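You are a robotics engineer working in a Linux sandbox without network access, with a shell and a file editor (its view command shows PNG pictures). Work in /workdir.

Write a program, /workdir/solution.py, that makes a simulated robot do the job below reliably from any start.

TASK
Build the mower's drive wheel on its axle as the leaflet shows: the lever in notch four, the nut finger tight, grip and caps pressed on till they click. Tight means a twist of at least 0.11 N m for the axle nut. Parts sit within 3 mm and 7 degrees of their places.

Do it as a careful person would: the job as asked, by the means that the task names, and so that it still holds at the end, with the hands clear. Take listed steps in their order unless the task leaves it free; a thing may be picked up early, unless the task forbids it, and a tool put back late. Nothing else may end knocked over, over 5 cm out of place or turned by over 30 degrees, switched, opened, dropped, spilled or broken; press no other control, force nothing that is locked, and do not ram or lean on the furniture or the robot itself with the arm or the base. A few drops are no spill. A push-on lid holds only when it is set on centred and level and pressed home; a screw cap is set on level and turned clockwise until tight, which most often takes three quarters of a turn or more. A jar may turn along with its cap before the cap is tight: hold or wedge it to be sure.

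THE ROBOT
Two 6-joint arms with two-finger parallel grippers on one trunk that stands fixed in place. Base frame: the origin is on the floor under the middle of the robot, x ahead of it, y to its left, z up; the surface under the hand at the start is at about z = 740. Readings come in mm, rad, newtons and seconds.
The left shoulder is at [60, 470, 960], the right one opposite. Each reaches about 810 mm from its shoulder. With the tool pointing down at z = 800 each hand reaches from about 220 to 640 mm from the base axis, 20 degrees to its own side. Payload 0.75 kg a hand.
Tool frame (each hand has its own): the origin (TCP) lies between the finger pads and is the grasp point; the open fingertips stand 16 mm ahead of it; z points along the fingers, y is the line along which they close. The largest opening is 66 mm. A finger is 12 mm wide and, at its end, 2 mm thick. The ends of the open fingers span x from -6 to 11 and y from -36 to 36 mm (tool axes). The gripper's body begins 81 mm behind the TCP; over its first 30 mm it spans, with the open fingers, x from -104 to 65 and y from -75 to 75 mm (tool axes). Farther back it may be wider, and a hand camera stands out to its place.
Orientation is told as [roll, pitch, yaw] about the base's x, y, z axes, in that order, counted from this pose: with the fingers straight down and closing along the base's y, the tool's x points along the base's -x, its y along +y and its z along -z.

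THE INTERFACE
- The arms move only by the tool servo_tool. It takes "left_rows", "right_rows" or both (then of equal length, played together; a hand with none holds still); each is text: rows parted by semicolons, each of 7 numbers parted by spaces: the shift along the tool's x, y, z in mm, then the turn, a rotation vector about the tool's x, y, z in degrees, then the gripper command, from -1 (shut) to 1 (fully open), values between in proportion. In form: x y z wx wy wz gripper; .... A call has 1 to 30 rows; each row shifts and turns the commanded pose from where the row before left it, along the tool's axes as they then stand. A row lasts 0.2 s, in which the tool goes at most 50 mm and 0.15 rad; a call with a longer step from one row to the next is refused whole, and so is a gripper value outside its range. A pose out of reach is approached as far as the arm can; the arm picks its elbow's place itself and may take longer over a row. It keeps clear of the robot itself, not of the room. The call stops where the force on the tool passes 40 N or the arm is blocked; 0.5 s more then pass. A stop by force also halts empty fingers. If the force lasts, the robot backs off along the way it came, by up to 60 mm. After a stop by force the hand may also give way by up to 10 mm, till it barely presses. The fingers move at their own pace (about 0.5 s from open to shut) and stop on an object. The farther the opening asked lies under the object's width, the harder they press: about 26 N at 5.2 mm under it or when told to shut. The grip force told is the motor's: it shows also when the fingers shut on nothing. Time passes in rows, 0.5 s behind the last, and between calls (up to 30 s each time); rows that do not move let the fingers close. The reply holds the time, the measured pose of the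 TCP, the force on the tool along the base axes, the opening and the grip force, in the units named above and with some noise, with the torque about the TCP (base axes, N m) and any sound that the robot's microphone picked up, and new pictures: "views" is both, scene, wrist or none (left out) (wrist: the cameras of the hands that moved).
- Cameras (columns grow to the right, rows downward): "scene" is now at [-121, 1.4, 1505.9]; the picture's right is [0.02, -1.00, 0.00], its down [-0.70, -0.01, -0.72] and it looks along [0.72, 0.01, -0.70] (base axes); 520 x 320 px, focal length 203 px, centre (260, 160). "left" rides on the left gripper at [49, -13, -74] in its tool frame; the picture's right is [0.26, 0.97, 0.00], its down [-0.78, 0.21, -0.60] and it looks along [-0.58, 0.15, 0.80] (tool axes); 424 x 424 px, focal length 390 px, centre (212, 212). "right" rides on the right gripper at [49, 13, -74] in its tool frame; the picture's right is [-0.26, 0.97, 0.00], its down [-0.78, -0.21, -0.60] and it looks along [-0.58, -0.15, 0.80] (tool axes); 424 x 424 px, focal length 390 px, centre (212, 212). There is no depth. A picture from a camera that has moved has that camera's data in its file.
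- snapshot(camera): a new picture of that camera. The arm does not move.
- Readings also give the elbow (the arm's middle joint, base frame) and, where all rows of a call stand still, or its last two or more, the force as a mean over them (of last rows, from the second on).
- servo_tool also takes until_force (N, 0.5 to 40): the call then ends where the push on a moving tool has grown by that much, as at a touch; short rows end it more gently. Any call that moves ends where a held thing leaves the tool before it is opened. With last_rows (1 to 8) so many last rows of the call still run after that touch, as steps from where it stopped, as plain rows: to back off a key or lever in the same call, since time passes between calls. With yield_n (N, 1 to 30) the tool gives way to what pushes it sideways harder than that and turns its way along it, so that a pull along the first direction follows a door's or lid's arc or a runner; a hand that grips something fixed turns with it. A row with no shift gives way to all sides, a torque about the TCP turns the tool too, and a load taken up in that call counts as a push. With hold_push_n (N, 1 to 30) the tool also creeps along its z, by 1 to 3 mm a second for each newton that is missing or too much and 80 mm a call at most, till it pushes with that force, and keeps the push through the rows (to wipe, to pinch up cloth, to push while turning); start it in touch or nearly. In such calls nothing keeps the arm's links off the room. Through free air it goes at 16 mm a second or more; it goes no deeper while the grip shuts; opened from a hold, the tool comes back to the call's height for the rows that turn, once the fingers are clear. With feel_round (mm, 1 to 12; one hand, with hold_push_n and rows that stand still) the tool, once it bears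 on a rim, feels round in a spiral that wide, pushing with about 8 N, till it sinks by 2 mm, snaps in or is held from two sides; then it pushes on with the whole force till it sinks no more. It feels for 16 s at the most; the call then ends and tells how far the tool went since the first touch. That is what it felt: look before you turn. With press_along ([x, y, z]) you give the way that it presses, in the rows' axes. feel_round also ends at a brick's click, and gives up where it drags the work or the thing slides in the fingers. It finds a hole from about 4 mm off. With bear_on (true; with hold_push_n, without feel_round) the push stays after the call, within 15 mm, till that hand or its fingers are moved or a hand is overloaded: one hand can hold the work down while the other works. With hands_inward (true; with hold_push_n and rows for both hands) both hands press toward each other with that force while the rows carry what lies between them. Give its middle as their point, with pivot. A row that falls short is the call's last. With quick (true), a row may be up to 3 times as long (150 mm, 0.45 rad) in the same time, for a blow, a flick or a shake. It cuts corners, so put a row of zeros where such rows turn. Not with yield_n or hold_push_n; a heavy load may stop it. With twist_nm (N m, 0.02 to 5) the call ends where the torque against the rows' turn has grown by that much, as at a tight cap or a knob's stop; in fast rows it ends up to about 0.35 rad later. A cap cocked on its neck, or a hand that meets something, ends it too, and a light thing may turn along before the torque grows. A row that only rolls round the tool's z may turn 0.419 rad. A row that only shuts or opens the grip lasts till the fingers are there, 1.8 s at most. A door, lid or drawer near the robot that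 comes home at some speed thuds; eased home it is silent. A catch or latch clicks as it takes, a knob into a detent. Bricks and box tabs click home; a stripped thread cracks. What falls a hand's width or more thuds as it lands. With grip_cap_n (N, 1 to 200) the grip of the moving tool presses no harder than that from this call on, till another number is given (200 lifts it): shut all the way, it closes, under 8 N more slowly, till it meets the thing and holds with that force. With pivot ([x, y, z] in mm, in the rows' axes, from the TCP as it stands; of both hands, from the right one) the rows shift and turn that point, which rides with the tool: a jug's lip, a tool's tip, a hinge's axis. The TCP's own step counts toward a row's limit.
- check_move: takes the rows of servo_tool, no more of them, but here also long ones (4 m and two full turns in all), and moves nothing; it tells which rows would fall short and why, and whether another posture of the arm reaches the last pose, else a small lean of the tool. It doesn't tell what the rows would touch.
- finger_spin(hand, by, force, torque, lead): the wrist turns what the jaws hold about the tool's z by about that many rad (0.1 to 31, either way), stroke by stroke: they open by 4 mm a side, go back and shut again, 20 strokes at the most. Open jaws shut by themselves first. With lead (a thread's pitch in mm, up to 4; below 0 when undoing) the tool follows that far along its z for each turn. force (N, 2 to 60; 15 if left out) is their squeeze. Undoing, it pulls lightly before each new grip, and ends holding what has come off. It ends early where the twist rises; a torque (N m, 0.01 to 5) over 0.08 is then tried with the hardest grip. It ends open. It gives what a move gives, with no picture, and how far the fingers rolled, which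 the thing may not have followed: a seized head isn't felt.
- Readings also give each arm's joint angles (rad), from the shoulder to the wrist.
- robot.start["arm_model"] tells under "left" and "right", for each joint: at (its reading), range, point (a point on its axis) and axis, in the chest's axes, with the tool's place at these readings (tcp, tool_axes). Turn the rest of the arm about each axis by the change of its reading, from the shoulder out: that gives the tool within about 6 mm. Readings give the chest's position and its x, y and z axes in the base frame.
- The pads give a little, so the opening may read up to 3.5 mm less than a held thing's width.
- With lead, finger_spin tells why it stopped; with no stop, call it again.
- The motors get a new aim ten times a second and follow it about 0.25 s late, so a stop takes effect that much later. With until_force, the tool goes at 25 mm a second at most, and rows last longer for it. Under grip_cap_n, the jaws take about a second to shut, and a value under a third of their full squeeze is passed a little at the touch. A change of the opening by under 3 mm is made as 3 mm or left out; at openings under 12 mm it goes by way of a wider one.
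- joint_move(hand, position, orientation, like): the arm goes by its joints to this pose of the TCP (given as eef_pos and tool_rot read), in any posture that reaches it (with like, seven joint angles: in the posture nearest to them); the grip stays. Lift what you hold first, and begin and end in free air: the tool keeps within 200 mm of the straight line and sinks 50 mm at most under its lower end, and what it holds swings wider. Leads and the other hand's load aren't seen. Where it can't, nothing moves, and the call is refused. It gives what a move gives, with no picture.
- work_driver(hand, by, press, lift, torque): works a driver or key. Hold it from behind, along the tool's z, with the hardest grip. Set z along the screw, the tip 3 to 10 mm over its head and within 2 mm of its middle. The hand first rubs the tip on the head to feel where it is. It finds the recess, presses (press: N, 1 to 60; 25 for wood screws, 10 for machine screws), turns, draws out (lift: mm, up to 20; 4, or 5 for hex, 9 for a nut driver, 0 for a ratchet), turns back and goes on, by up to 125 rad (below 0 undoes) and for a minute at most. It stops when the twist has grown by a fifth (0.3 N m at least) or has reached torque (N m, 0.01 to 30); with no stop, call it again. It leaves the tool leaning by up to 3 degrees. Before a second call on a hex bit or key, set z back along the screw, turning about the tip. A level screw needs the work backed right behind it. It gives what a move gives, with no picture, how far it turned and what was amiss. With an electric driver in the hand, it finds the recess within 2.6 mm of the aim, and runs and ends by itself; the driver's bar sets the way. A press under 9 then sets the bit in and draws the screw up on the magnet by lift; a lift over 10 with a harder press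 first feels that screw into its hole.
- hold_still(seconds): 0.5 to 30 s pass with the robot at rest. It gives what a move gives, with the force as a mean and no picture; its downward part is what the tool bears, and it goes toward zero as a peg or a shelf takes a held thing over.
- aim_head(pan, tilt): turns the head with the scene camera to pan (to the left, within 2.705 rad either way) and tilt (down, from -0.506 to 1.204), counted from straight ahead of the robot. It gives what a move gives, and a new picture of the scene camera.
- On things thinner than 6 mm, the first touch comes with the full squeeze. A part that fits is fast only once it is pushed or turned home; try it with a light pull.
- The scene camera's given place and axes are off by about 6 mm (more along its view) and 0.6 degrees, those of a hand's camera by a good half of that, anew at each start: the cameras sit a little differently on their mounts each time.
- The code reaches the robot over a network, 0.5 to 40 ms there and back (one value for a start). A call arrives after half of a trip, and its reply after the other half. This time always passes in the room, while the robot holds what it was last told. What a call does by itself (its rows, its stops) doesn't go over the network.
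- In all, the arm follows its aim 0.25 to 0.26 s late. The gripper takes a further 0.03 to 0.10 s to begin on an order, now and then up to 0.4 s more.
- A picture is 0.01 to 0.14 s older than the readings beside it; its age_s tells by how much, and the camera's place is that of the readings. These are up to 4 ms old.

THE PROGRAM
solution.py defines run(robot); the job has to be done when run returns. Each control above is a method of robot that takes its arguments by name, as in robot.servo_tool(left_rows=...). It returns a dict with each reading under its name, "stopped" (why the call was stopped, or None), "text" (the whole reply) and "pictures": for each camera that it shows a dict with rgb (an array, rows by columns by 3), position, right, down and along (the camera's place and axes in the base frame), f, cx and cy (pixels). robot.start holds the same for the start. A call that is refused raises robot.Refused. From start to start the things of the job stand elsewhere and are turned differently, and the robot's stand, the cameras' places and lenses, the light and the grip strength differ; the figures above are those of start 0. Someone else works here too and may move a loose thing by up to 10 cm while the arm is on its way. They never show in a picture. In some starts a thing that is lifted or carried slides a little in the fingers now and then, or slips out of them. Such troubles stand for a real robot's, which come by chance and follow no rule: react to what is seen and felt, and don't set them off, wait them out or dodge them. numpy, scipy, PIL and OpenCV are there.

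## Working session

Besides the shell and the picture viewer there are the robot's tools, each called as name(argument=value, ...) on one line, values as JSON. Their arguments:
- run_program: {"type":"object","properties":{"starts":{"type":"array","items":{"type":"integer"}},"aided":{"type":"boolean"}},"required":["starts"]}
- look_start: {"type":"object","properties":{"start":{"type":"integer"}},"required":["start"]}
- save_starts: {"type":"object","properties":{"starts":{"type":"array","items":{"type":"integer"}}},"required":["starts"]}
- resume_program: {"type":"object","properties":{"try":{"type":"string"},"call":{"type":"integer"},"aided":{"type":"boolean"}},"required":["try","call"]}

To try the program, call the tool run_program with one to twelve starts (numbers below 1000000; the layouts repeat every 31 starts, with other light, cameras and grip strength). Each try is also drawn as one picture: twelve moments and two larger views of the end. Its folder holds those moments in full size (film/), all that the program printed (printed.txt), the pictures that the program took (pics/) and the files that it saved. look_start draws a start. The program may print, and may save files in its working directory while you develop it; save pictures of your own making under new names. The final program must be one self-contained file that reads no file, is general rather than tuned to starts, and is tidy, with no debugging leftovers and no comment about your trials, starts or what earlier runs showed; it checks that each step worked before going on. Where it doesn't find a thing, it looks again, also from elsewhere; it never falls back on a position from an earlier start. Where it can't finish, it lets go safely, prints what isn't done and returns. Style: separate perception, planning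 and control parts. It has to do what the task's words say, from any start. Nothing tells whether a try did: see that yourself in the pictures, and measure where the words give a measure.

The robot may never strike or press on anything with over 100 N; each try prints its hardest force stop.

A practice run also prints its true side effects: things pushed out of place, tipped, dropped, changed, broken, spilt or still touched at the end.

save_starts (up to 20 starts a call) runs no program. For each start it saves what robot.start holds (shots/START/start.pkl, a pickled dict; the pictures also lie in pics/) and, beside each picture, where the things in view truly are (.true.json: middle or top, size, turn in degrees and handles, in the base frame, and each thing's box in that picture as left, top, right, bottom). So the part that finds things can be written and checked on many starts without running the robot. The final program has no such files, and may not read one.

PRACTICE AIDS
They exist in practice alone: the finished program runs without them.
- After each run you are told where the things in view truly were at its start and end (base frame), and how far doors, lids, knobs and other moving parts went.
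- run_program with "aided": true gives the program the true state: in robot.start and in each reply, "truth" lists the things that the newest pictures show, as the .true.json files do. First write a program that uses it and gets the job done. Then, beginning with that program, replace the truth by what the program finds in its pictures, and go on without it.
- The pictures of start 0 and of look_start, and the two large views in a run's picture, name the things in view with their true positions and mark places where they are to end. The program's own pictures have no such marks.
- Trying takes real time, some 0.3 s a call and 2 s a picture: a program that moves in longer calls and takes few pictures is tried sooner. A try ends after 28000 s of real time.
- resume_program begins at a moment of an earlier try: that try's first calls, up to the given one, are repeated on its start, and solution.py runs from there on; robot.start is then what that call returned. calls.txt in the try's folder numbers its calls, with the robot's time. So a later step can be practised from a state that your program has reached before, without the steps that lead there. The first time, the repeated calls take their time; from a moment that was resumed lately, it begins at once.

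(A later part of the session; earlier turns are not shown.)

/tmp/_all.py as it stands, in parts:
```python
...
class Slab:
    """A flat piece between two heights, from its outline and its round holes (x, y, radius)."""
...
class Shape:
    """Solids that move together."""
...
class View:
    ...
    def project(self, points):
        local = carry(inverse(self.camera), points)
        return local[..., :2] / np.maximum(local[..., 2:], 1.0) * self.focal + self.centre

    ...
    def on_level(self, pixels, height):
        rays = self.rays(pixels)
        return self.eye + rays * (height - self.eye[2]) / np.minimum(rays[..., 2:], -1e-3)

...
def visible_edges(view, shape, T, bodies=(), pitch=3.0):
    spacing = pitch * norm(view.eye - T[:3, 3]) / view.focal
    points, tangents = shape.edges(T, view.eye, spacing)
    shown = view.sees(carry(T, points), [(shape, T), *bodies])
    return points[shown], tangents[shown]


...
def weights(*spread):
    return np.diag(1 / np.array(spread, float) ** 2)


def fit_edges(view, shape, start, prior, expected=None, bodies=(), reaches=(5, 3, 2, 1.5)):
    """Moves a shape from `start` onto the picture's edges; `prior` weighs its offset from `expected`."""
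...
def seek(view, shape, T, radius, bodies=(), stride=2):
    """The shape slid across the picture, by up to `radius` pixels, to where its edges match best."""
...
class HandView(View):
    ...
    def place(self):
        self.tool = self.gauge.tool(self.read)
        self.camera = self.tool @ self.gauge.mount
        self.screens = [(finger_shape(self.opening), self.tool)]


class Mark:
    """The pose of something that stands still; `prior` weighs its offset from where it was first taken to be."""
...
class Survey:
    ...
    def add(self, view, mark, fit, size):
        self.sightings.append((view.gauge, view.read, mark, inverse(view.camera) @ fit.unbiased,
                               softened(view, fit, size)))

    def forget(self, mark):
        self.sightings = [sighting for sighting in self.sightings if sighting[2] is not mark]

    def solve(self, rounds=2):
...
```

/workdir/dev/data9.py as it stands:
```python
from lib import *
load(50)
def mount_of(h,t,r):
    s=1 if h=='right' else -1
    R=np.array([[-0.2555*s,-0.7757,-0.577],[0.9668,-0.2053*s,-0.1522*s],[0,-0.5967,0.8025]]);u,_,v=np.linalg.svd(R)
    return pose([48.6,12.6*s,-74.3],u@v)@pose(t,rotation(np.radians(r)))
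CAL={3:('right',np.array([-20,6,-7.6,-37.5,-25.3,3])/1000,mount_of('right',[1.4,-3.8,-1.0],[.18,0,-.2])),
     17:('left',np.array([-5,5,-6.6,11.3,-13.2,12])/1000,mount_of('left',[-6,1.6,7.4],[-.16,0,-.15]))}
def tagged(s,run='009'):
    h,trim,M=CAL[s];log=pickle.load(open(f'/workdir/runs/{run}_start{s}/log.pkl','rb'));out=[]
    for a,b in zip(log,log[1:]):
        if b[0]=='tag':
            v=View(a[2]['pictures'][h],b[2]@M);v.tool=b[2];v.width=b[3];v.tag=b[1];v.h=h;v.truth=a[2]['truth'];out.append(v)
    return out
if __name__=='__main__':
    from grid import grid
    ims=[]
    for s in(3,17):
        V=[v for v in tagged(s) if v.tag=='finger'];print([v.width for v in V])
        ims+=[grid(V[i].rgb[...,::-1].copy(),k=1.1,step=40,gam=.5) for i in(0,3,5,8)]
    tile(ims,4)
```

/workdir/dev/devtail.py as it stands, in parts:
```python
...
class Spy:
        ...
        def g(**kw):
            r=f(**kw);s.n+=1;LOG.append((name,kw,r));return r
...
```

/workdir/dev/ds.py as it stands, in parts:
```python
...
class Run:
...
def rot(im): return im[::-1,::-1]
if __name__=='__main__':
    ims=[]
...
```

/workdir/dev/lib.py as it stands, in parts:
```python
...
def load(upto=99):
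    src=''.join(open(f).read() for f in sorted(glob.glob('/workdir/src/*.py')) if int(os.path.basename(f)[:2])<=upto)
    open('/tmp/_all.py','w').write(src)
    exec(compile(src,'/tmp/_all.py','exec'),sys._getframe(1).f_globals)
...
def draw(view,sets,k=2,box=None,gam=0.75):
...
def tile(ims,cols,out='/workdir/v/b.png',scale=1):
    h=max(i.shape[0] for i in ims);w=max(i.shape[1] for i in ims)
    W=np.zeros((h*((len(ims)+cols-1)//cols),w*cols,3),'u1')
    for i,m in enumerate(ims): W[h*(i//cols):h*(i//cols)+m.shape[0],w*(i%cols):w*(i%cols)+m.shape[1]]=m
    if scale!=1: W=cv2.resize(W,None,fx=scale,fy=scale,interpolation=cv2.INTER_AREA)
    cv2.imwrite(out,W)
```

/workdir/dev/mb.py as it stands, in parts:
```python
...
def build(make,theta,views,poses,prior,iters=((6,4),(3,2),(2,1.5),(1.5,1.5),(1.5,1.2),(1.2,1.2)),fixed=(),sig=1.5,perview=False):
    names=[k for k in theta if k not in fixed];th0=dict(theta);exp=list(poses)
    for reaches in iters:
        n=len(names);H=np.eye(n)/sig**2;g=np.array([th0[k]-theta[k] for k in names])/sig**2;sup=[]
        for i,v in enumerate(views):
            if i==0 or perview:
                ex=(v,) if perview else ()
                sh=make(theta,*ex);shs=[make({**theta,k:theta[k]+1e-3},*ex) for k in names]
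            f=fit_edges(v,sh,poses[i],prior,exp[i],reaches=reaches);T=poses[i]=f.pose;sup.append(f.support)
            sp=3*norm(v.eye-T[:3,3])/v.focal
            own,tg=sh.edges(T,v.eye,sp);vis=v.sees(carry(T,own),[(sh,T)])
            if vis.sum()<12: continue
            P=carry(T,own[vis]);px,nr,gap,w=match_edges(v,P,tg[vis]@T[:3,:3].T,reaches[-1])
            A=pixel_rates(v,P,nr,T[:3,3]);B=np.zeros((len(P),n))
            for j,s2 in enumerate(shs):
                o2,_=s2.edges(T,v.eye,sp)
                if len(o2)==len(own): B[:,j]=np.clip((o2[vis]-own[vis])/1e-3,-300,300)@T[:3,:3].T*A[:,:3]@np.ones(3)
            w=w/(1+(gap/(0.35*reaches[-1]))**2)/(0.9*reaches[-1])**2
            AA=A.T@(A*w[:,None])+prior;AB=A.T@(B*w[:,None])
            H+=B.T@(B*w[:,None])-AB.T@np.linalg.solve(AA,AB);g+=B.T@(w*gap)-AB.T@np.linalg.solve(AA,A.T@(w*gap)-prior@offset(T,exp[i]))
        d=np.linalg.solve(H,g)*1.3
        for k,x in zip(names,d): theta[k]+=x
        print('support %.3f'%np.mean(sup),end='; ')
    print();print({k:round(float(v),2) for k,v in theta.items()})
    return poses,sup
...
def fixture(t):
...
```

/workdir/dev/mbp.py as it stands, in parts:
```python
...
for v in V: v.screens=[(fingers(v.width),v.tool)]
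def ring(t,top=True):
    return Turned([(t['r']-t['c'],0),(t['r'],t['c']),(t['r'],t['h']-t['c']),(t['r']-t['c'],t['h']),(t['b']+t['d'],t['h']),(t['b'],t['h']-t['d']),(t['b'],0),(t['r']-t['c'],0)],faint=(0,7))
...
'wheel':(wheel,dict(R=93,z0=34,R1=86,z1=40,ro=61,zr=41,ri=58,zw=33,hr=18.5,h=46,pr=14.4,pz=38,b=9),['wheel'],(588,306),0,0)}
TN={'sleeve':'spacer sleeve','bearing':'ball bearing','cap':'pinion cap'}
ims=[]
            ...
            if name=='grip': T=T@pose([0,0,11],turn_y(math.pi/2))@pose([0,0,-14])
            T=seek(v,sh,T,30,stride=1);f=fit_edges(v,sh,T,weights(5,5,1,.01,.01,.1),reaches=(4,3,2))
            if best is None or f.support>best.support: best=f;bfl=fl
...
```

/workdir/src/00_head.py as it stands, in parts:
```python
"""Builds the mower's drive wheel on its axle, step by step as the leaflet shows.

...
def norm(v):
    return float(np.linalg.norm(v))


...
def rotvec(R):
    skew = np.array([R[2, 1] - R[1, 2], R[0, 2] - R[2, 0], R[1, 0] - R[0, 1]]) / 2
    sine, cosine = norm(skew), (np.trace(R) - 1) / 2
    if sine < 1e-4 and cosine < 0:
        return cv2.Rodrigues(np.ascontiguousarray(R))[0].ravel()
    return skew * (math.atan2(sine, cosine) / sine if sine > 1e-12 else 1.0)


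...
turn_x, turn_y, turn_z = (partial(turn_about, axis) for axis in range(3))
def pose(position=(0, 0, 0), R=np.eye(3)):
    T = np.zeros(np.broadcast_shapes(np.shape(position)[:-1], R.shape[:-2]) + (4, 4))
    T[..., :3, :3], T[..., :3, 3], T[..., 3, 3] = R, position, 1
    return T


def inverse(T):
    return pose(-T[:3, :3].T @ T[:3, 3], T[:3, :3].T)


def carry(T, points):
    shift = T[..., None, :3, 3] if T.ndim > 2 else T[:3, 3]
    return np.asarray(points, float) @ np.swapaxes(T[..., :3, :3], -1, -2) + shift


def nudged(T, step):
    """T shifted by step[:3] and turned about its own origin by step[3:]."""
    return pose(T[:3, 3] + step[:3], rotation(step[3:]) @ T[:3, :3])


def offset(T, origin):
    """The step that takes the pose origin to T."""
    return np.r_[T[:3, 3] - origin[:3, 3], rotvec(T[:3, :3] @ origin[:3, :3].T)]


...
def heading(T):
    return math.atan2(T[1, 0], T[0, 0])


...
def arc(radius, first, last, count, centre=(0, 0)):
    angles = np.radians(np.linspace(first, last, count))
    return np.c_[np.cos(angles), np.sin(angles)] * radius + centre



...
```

View /workdir/v/b.png

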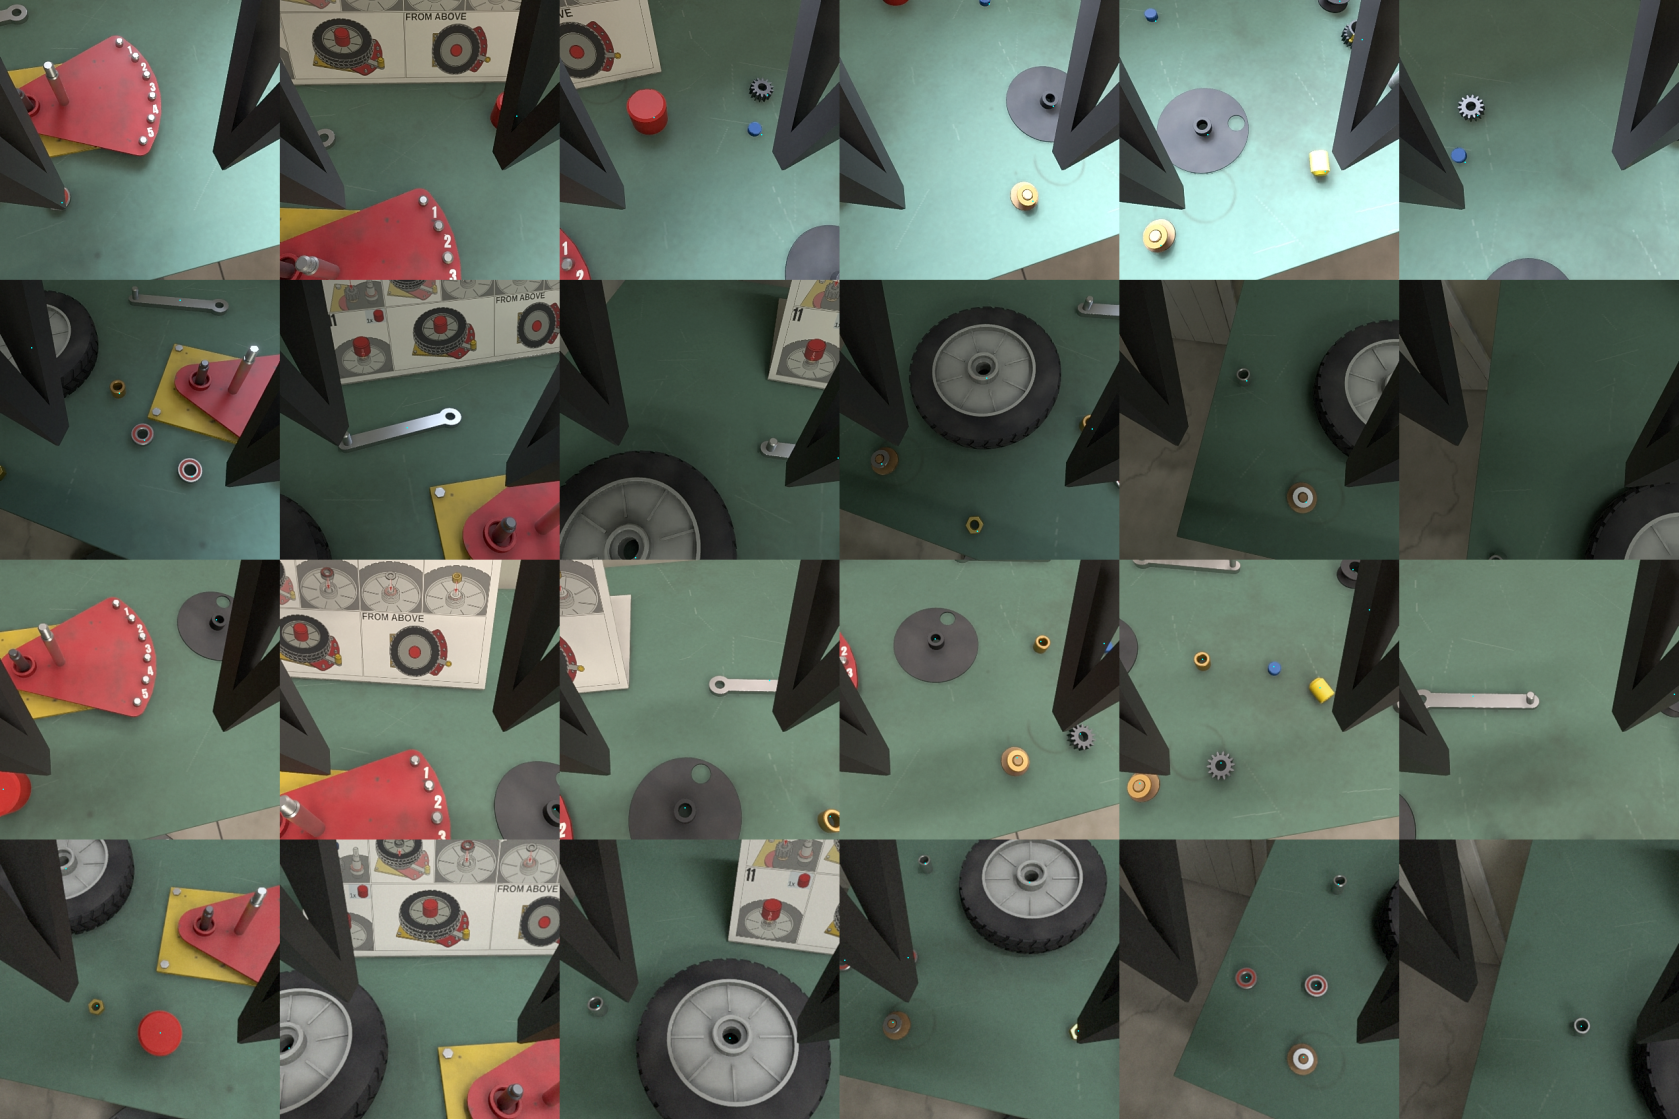

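```bash
cd /workdir/dev && cat > mb3.py <<'E'
from ds import *
import mb
for k in('fit_edges','carry','match_edges','pixel_rates','offset','norm','Shape','Slab','Turned','arc'): setattr(mb,k,globals()[k])
from mb import build
src=open('mbp.py').read();exec(src[src.index('def ring'):src.index('P={')])
P={'height lever':(lever,dict(r=14,w=8,e=135,h=6,b=6.6,pr=4.5,pr2=3.5,ph1=25,ph=26,L=135),[-64.5,0,0]),
'dust shield':(shield,dict(R=57,t=2,hx=-42,hr=11,b=6.6,r=11,h=15,d=.7),0),
'pinion gear':(gear,dict(r0=11.3,w0=1.8,r1=14,w1=1.5,r=16,w2=.7,h=14,b=6.3),0),
'bronze bushing':(lambda t:Shape(ring(t)),dict(r=10,c=.8,h=16,b=6.2,d=.8),0),
'lever grip':(grip,dict(b=4.7,d=1,r=11,c0=1.5,h1=23,r2=7,h=28),0),
'hub cap':(cap,dict(r=23,c0=.5,h1=34,r2=19.5,h=37),0),
'bronze washer':(stand,dict(R=17,H=3.5,n=8,p=5.6,p2=4.6,ph1=18,ph=19,r=12,h=2.7,b=6.5),0),
'steel washer':(stand,dict(R=17,H=3.5,n=8,p=4.8,p2=3.8,ph1=18,ph=19,r=11,h=2.3,b=5.7),0),
'spacer sleeve':(lambda t:Shape(ring(t)),dict(r=8.5,c=.5,h=20,b=6.6,d=.5),0),
'ball bearing':(bearing,dict(r=14,h=9,c=.5,s1=12.2,s0=8.5,b=6.6,d=.5),0),
'pinion cap':(cap,dict(r=8.5,c0=.5,h1=7,r2=7.5,h=8),0),
'axle nut':(lambda t:Shape(Slab(arc(t['r'],0,300,6),0,t['h'],[(0,0,t['b'])])),dict(r=9.8,h=10,b=5.3),0),
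'drive wheel':(wheel,dict(R=93,z0=34,R1=86,z1=40,ro=61,zr=41,ri=58,zw=33,hr=18.5,h=46,pr=14.4,pz=38,b=9),0)}
if os.path.exists('parts.pkl'):
    for k,t in pickle.load(open('parts.pkl','rb')).items(): P[k][1].update({a:b for a,b in t.items() if a in P[k][1]})
def true_pose(t):
    T=pose([*t['centre'][:2],740],turn_z(math.radians(t['yaw'])))@pose(P[t['name']][2] or (0,0,0))
    if t['name']=='lever grip': T=T@pose([0,0,11],turn_y(-math.pi/2))@pose([0,0,-14])
    return T
def prepare(names):
    RS=[Run(n) for n in names]
    for r in RS:
        r.marks={};last={}
        for v in r.V:
            for t in v.truth: last[(t['name'],round(t['centre'][0]),round(t['centre'][1]))]=t
            if v.tag in P:
                aim=v.on_level(v.project(carry(v.tool,(0,0,8))),745)
                key=min((k for k in last if k[0]==v.tag),key=lambda k:norm(aim[:2]-k[1:]))
                now=[t for t in v.truth if t['name']==v.tag and norm(np.array(t['centre'][:2])-key[1:])<2]
                if not now and any(t['name']==v.tag for t in v.truth): continue
                v.key=key;v.true=true_pose(last[key])
    return RS
def refit(RS):
    for r in RS:
        for m in r.marks.values(): r.sv.forget(m)
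        for v in r.V:
            if hasattr(v,'key'):
                v.place();mk,t,_=P[v.tag];sh=mk(t);new=v.key not in r.marks
                m=r.marks.setdefault(v.key,Mark(v.true));T=m.pose
                best=None
                for a in((0,.11,.22,.33) if v.tag=='pinion gear' else (0,.26,.52,.78) if 'nut' in v.tag else (0,)) if new else (0,):
                    f=fit_edges(v,sh,seek(v,sh,T@pose(R=turn_z(a)),14,stride=1),weights(2,2,1,.005,.005,.05),reaches=(3,2,1.5))
                    if best is None or f.support>best.support: best=f
                v.fit=best
                if new: m.pose=m.expected=pose([*best.pose[:2,3],T[2,3]],turn_z(rotvec(best.pose[:3,:3]@T[:3,:3].T)[2])@T[:3,:3])
                if best.support>.35: r.sv.add(v,m,best,{'drive wheel':80,'height lever':80,'dust shield':80}.get(v.tag,20))
        r.sv.solve(3)
        for v in r.V: v.place()
if __name__=='__main__':
    RS=prepare(sys.argv[1].split(','));refit(RS)
    for r in RS:
        print(r.name,{h:(g.errors*([1000]*6+[1]*3+[1000]*3)).round(1).tolist() for h,g in r.g.items()})
        for k,m in r.marks.items():
            vs=[v for v in r.V if getattr(v,'key',0)==k];print('  ',k,vs[0].side,(m.pose-vs[0].true)[:3,3],[round(v.fit.support,2) for v in vs])
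    ims=[]
    for name in P:
        vs=[(v,r.marks[v.key].pose) for r in RS for v in r.V if v.tag==name and hasattr(v,'key') and v.fit.support>.25]
        if not vs: continue
        mk,t,_=P[name];print(name,len(vs))
        Ts,sup=build(mk,t,[v for v,_ in vs],[T for _,T in vs],weights(.4,.4,.25,.003,.003,.03),iters=((4,3),(3,2),(2,1.5),(1.5,1.2),(1.2,1.2)),sig=3 if 'wheel' in name else 1)
        sh=mk(t)
        for i in(0,len(vs)-1):
            v,T=vs[i][0],Ts[i]
            Q=carry(T,visible_edges(v,sh,T,pitch=4)[0]);px=v.project(Q);c=(px.min(0)+px.max(0))/2;rr=int((px.max(0)-px.min(0)).max()/2+8)
            ims.append(rot(draw(v,[Q],k=300/(2*rr),box=(int(c[0])-rr,int(c[1])-rr,int(c[0])+rr,int(c[1])+rr))))
    pickle.dump({k:p[1] for k,p in P.items()},open('parts.pkl','wb'));tile(ims,6,scale=.9)
E
python3 mb3.py 010_start2,010_start7 2>&1 | sed 's/support//g'
```

```text
010_start2 {'left': [-20.9, 9.4, -5.2, 84.7, -20.2, -3.7, 1.9, 0.9, 0.4, 1.9, 4.2, -0.2], 'right': [-1.8, 4.4, -8.4, 32.4, -37.2, -62.9, 3.7, 2.6, -4.9, -2.9, -1.5, -1.6]}
   ('lever grip', 332, -548) right [11.29  3.2   0.07] [0.33, 0.7, 0.7]
   ('dust shield', 415, -423) right [10.16  3.87  0.27] [0.77, 0.77, 0.77]
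   ('pinion gear', 656, -416) right [ 2.39 -1.45  0.  ] [0.19, 0.23, 0.22]
   ('bronze washer', 305, -350) right [-1.59  1.05  0.  ] [0.25, 0.27, 0.27]
   ('hub cap', 645, -261) right [ 8.33  5.96 -0.  ] [0.26, 0.71, 0.72]
   ('ball bearing', 364, 25) left [ 5.47  5.23 -0.14] [0.66, 0.67, 0.68]
   ('height lever', 593, 45) left [ 5.92  6.   -0.09] [0.53, 0.44, 0.47]
   ('bronze bushing', 414, 77) left [ 5.32  4.44 -0.11] [0.61, 0.75, 0.77]
   ('axle nut', 264, 174) left [ 5.96  4.4  -0.06] [0.71, 0.73, 0.74]
   ('drive wheel', 438, 216) left [ 3.98  4.72 -0.26] [0.67, 0.65, 0.65]
   ('steel washer', 300, 305) left [ 4.99  4.23 -0.11] [0.78, 0.69, 0.7]
   ('spacer sleeve', 436, 401) left [ 4.21  4.99 -0.25] [0.59, 0.58, 0.58]
010_start7 {'left': [-12.5, 5.5, -3.8, 28.1, 12.0, -32.9, 5.7, 4.9, 0.7, 2.9, -1.4, -1.4], 'right': [-1.9, 7.7, -9.2, 7.1, 29.9, 23.2, -0.3, -2.1, 1.8, -4.7, -2.2, 0.7]}
   ('lever grip', 441, -521) right [-3.92 -1.88 -0.01] [0.36, 0.28, 0.27]
   ('pinion cap', 480, -468) right [-4.03  0.21  0.04] [0.68, 0.72, 0.74]
   ('pinion gear', 365, -387) right [-3.65 -0.34 -0.07] [0.56, 0.69, 0.68]
   ('bronze bushing', 498, -376) right [-4.1   0.2  -0.07] [0.59, 0.78, 0.76]
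   ('height lever', 663, -365) right [-2.75  0.01  0.22] [0.55, 0.49, 0.4]
   ('bronze washer', 355, -300) right [-3.46 -0.06 -0.03] [0.8, 0.84, 0.85]
   ('dust shield', 530, -236) right [-3.78 -0.32 -0.19] [0.75, 0.75, 0.8]
   ('hub cap', 361, 60) left [-2.63  1.02 -0.13] [0.53, 0.67, 0.66]
   ('axle nut', 381, 141) left [-2.65  0.35 -0.1 ] [0.72, 0.71, 0.69]
   ('steel washer', 350, 355) left [-1.98  0.19  0.06] [0.82, 0.69, 0.7]
   ('ball bearing', 437, 365) left [-1.91 -0.27 -0.11] [0.62, 0.57, 0.58]
   ('spacer sleeve', 583, 377) left [-2.19 -1.12 -0.18] [0.69, 0.5, 0.48]
   ('ball bearing', 419, 450) left [-2.61 -0.78 -0.12] [0.62, 0.56, 0.58]
height lever 6
 0.446;  0.637;  0.778;  0.812;  0.822; 
{'r': 14.07, 'w': 9.06, 'e': 133.68, 'h': 7.39, 'b': 6.46, 'pr': 4.26, 'pr2': 3.46, 'ph1': 25.11, 'ph': 25.34, 'L': 133.46}
dust shield 6
 0.753;  0.834;  0.838;  0.839;  0.840; 
{'R': 57.09, 't': 1.96, 'hx': -42.05, 'hr': 10.46, 'b': 6.54, 'r': 10.67, 'h': 14.06, 'd': -0.04}
pinion gear 3
 0.610;  0.807;  0.810;  0.812;  0.811; 
{'r0': 11.33, 'w0': 1.34, 'r1': 13.91, 'w1': 1.25, 'r': 15.62, 'w2': 0.44, 'h': 13.61, 'b': 6.21}
bronze bushing 6
 0.689;  0.716;  0.721;  0.723;  0.725; 
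{'r': 9.88, 'c': 0.7, 'h': 15.79, 'b': 6.17, 'd': 0.75}
lever grip 6
 0.438;  0.468;  0.473;  0.479;  0.483; 
{'b': 4.21, 'd': 1.35, 'r': 11.03, 'c0': 1.28, 'h1': 22.7, 'r2': 6.96, 'h': 28.34}
hub cap 6
 0.637;  0.814;  0.830;  0.831;  0.831; 
{'r': 22.93, 'c0': 0.25, 'h1': 33.35, 'r2': 19.93, 'h': 36.48}
bronze washer 6
 0.520;  0.546;  0.548;  0.550;  0.552; 
{'R': 16.9, 'H': 3.37, 'n': 8.16, 'p': 5.7, 'p2': 4.46, 'ph1': 17.81, 'ph': 18.97, 'r': 11.81, 'h': 2.83, 'b': 6.48}
steel washer 6
 0.696;  0.756;  0.764;  0.766;  0.767; 
{'R': 16.91, 'H': 3.18, 'n': 7.51, 'p': 4.78, 'p2': 3.72, 'ph1': 17.46, 'ph': 19.17, 'r': 10.74, 'h': 2.25, 'b': 5.67}
spacer sleeve 6
 0.554;  0.649;  0.719;  0.723;  0.722; 
{'r': 8.43, 'c': 0.02, 'h': 19.05, 'b': 6.49, 'd': -0.04}
ball bearing 9
 0.575;  0.699;  0.704;  0.707;  0.708; 
{'r': 13.77, 'h': 8.21, 'c': 0.2, 's1': 11.9, 's0': 8.88, 'b': 6.57, 'd': 0.13}
pinion cap 3
 0.703;  0.789;  0.800;  0.797;  0.803; 
{'r': 8.5, 'c0': 0.2, 'h1': 7.02, 'r2': 7.89, 'h': 8.46}
axle nut 6
 0.703;  0.780;  0.783;  0.783;  0.785; 
{'r': 9.59, 'h': 9.61, 'b': 5.26}
drive wheel 3
 0.639;  0.772;  0.787;  0.790;  0.789; 
{'R': 93.14, 'z0': 33.56, 'R1': 86.96, 'z1': 40.82, 'ro': 61.55, 'zr': 40.7, 'ri': 58.05, 'zw': 32.8, 'hr': 18.68, 'h': 44.52, 'pr': 14.1, 'pz': 38.79, 'b': 8.88}
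```

View /workdir/v/b.png

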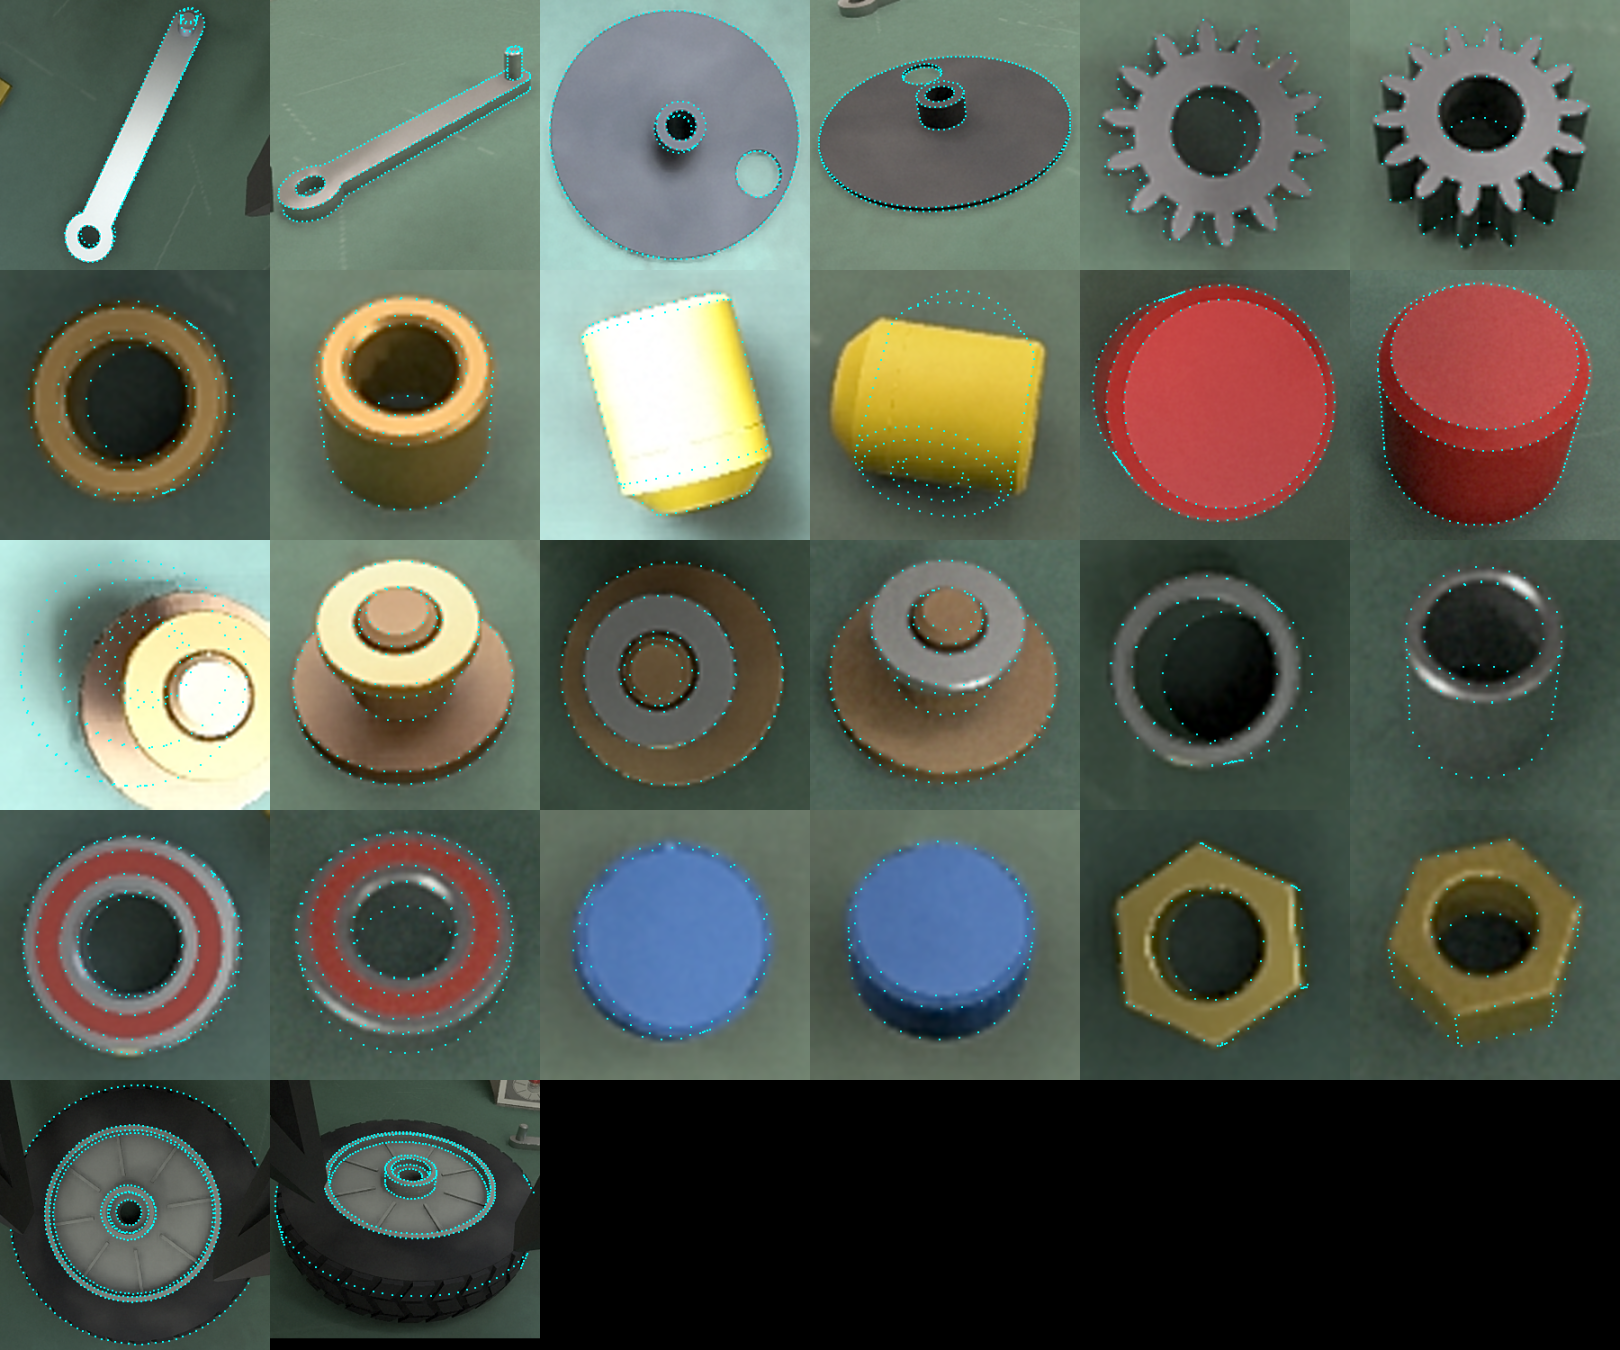

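```bash
cd /workdir/dev && cat > mb4.py <<'E'
from mb3 import *
import mb3,ds
RS=prepare(sys.argv[1].split(','))
H={'height lever':('ph',26),'dust shield':('h',15),'pinion gear':('h',14),'bronze bushing':('h',16),'hub cap':('h',37),'spacer sleeve':('h',20),'ball bearing':('h',9),'axle nut':('h',10)}
FT=pickle.load(open('fix3.pkl','rb')) if os.path.exists('fix3.pkl') else {k:v*(1 if k in('ca','ga') else 1.031) for k,v in pickle.load(open('fix2.pkl','rb')).items()}
def refit2(r):
    sv=r.sv;sv.sightings=[];sh=mb.fixture(FT);r.fx.prior=weights(15,15,.1,.0005,.0005,.1)
    for v in r.V:
        if v.tag=='fix':
            f=fit_edges(v,sh,v.camera@v.rel,weights(5,5,5,.03,.03,.03),reaches=(3,2,1.5));v.rel=inverse(v.camera)@f.pose;sv.add(v,r.fx,f,200)
        if hasattr(v,'key'):
            mk,t,_=P[v.tag];sh2=mk(t);new=v.key not in r.marks
            m=r.marks.setdefault(v.key,Mark(v.true,weights(.35,.35,.25,.002,.002,.5)));T=m.pose;best=None
            for a in((0,.11,.22,.33) if v.tag=='pinion gear' else (0,.26,.52,.78) if 'nut' in v.tag else np.arange(24)*.26 if 'grip' in v.tag else (0,)) if new else (0,):
                f=fit_edges(v,sh2,seek(v,sh2,pose(T[:3,3]-T[:3,2]*0,T[:3,:3]) @pose(R=turn_z(a)) if 'grip' not in v.tag else nudged(T@pose([0,0,14]),np.r_[0,0,0,0,0,a])@pose([0,0,-14]),40,stride=1),weights(2,2,1,.005,.005,.05),reaches=(3,2,1.5))
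                if best is None or f.support>best.support: best=f
            v.fit=best
            if new:
                m.pose=m.expected=pose(T[:3,3],turn_z(rotvec(best.pose[:3,:3]@T[:3,:3].T)[2])@T[:3,:3])
                if 'grip' in v.tag: m.pose=m.expected=pose((T@pose([0,0,14]))[:3,3],m.pose[:3,:3])@pose([0,0,-14]);m.prior=weights(1,1,.25,.002,.002,.5)
            if best.support>.45: sv.add(v,m,best,{'drive wheel':80,'height lever':80,'dust shield':80}.get(v.tag,20))
    sv.solve(4)
    for v in r.V: v.place()
for it in range(3):
    for r in RS: refit2(r)
    for r in RS:
        print(r.name,r.fx.pose[:3,3],np.degrees(heading(r.fx.pose)).round(2),{h:(g.errors*([1000]*6+[1]*3+[1000]*3)).round(1).tolist() for h,g in r.g.items()})
        if it==2: print(np.array([offset(m.pose,m.expected)[:3] for m in r.marks.values()]).T)
    vs=[(v,r.fx.pose) for r in RS for v in r.V if v.tag=='fix']
    import io,contextlib
    with contextlib.redirect_stdout(io.StringIO()) if it<2 else contextlib.nullcontext():
      build(mb.fixture,FT,[v for v,_ in vs][::2],[T for _,T in vs][::2],weights(.15,.15,.1,.001,.001,.001),iters=((2,1.5),(1.5,1.2)),sig=1)
      for name in P:
        vs=[(v,r.marks[v.key].pose) for r in RS for v in r.V if v.tag==name and hasattr(v,'key') and v.fit.support>.45]
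        if not vs: continue
        mk,t,_=P[name];print(name,len(vs),end='')
        if name in H and it<2: t[H[name][0]]=H[name][1]
        Ts,sup=build(mk,t,[v for v,_ in vs],[T for _,T in vs],weights(.3,.3,.2,.003,.003,.03),iters=((2,1.5),(1.5,1.2)),sig=1,fixed=H.get(name,'')[:1] if it<2 else ())
pickle.dump({k:p[1] for k,p in P.items()},open('parts.pkl','wb'));pickle.dump(FT,open('fix3.pkl','wb'))
E
sed -i 's/        r.marks={};last={}/        r.marks={};last={}/' mb3.py; time python3 mb4.py 010_start2,010_start7 2>&1 | sed 's/support//g'
```

```text
010_start2 [450.96 -66.32 739.99] -90.48 {'left': [-33.0, 3.1, 2.0, 84.6, -26.2, -5.7, 2.9, 0.5, 3.5, 0.8, -0.7, -0.3], 'right': [-11.3, -6.5, 18.6, 43.0, -41.5, -69.8, 3.7, 1.7, -7.9, -5.1, 0.3, -1.7]}
010_start7 [499.14 -14.32 740.14] -90.08 {'left': [-9.2, 7.1, -9.1, 28.3, 13.6, -33.2, 5.5, 4.3, 1.9, 0.9, -1.1, -1.4], 'right': [-4.0, 9.9, -17.1, 7.0, 31.5, 20.1, -1.2, -1.7, 2.9, -2.4, 0.7, 0.6]}
010_start2 [451.08 -66.39 739.99] -90.57 {'left': [-32.9, 2.8, 1.8, 84.6, -26.1, -4.3, 2.6, 0.7, 3.6, 1.1, -0.1, -0.2], 'right': [-10.8, -4.5, 17.5, 42.1, -41.8, -67.7, 3.9, 1.9, -8.7, -5.3, 0.3, -1.6]}
010_start7 [499.24 -14.31 740.13] -90.05 {'left': [-9.0, 6.2, -8.6, 28.3, 13.5, -33.7, 5.2, 4.4, 2.2, 1.3, -0.4, -1.4], 'right': [-4.0, 9.5, -16.8, 7.0, 31.3, 19.4, -1.4, -1.8, 3.0, -2.4, 1.1, 0.6]}
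010_start2 [451.07 -66.42 739.97] -90.56 {'left': [-33.0, 2.5, 2.0, 84.6, -26.3, -4.3, 2.6, 0.8, 3.8, 1.1, -0.2, -0.3], 'right': [-10.7, -4.3, 17.2, 41.8, -41.5, -67.4, 3.9, 1.9, -8.7, -5.3, 0.2, -1.6]}
[[ 2.79  0.42  1.   -0.19  0.63 -0.49  0.13  0.1   0.89  0.45  0.98  0.78]
 [ 3.94  1.38  1.35 -0.64 -0.46  0.19 -0.8  -0.82  1.24 -0.27  0.83 -0.18]
 [-0.11  0.33  0.17 -0.06  0.   -0.05 -0.31 -0.1   0.18 -0.2   0.15 -0.02]]
010_start7 [499.23 -14.3  740.12] -90.04 {'left': [-9.0, 5.9, -8.4, 28.3, 13.5, -33.9, 5.1, 4.4, 2.3, 1.4, -0.3, -1.4], 'right': [-4.0, 9.5, -16.9, 7.0, 31.3, 19.2, -1.4, -1.8, 3.0, -2.4, 1.0, 0.6]}
[[-0.45 -0.88 -0.25 -0.66 -0.69 -0.23 -0.43 -0.28 -0.42  0.1   0.18 -0.21 -0.47]
 [-1.14 -0.56 -0.04 -0.11 -0.67  0.84 -0.16  0.44  0.09  0.2   0.19  0.17 -0.03]
 [ 0.24  0.06 -0.07 -0.1   0.01  0.05 -0.31 -0.18 -0.04  0.22 -0.04 -0.12 -0.11]]
 0.713;  0.718; 
{'R': 119.7, 'ca': 41.97, 'rc': 14.39, 'nx': -48.18, 'nr': 25.78, 'z': 16.71, 'zb': 13.22, 'y0': -91.72, 'y1': 52.25, 'yw': 61.78, 'yz': 4.39, 'gr': 4.87, 'gr2': 3.42, 'gz1': 23.34, 'gz': 25.86, 'gR': 107.68, 'ga': 8.01, 'ar': 6.12, 'ar2': 4.75, 'ar3': 3.69, 'az1': 77.29, 'az2': 78.53, 'az3': 92.14, 'az': 93.85, 'px': -41.91, 'pr': 5.86, 'pr2': 4.41, 'pr3': 3.52, 'pz1': 48.76, 'pz2': 50.38, 'pz3': 55.12, 'pz': 56.25, 'sr': 13.67, 'sr2': 10.56, 'sz': 24.13}
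height lever 6 0.812;  0.819; 
{'r': 14.07, 'w': 9.05, 'e': 133.76, 'h': 7.52, 'b': 6.48, 'pr': 4.55, 'pr2': 3.79, 'ph1': 25.7, 'ph': 25.53, 'L': 132.16}
dust shield 6 0.791;  0.800; 
{'R': 57.15, 't': 1.8, 'hx': -41.96, 'hr': 10.37, 'b': 6.56, 'r': 10.56, 'h': 14.53, 'd': -0.03}
pinion gear 6 0.821;  0.821; 
{'r0': 11.22, 'w0': 1.28, 'r1': 13.76, 'w1': 1.25, 'r': 15.49, 'w2': 0.45, 'h': 13.85, 'b': 6.22}
bronze bushing 6 0.723;  0.727; 
{'r': 9.82, 'c': 0.69, 'h': 15.75, 'b': 6.14, 'd': 0.74}
lever grip 6 0.664;  0.725; 
{'b': 4.22, 'd': 1.37, 'r': 11.06, 'c0': 1.05, 'h1': 24.11, 'r2': 6.96, 'h': 28.23}
hub cap 6 0.832;  0.832; 
{'r': 22.75, 'c0': 0.52, 'h1': 33.53, 'r2': 19.76, 'h': 36.69}
bronze washer 6 0.718;  0.719; 
{'R': 16.88, 'H': 3.34, 'n': 8.04, 'p': 5.59, 'p2': 4.48, 'ph1': 17.53, 'ph': 19.16, 'r': 11.81, 'h': 2.88, 'b': 6.45}
steel washer 6 0.753;  0.755; 
{'R': 16.71, 'H': 3.23, 'n': 7.38, 'p': 4.64, 'p2': 3.68, 'ph1': 16.95, 'ph': 18.96, 'r': 10.63, 'h': 2.16, 'b': 5.62}
spacer sleeve 6 0.630;  0.634; 
{'r': 8.32, 'c': -0.0, 'h': 19.63, 'b': 6.41, 'd': -0.05}
ball bearing 9 0.705;  0.710; 
{'r': 13.65, 'h': 8.24, 'c': 0.12, 's1': 11.82, 's0': 8.83, 'b': 6.55, 'd': 0.04}
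pinion cap 3 0.796;  0.796; 
{'r': 8.44, 'c0': 0.46, 'h1': 7.3, 'r2': 7.82, 'h': 8.72}
axle nut 6 0.774;  0.778; 
{'r': 9.49, 'h': 9.7, 'b': 5.23}
drive wheel 3 0.785;  0.787; 
{'R': 92.56, 'z0': 33.46, 'R1': 86.64, 'z1': 40.54, 'ro': 61.38, 'zr': 39.82, 'ri': 57.81, 'zw': 32.08, 'hr': 18.62, 'h': 43.72, 'pr': 14.04, 'pz': 38.02, 'b': 8.83}
real	0m23.233s
user	0m26.840s
sys	0m0.668s
```

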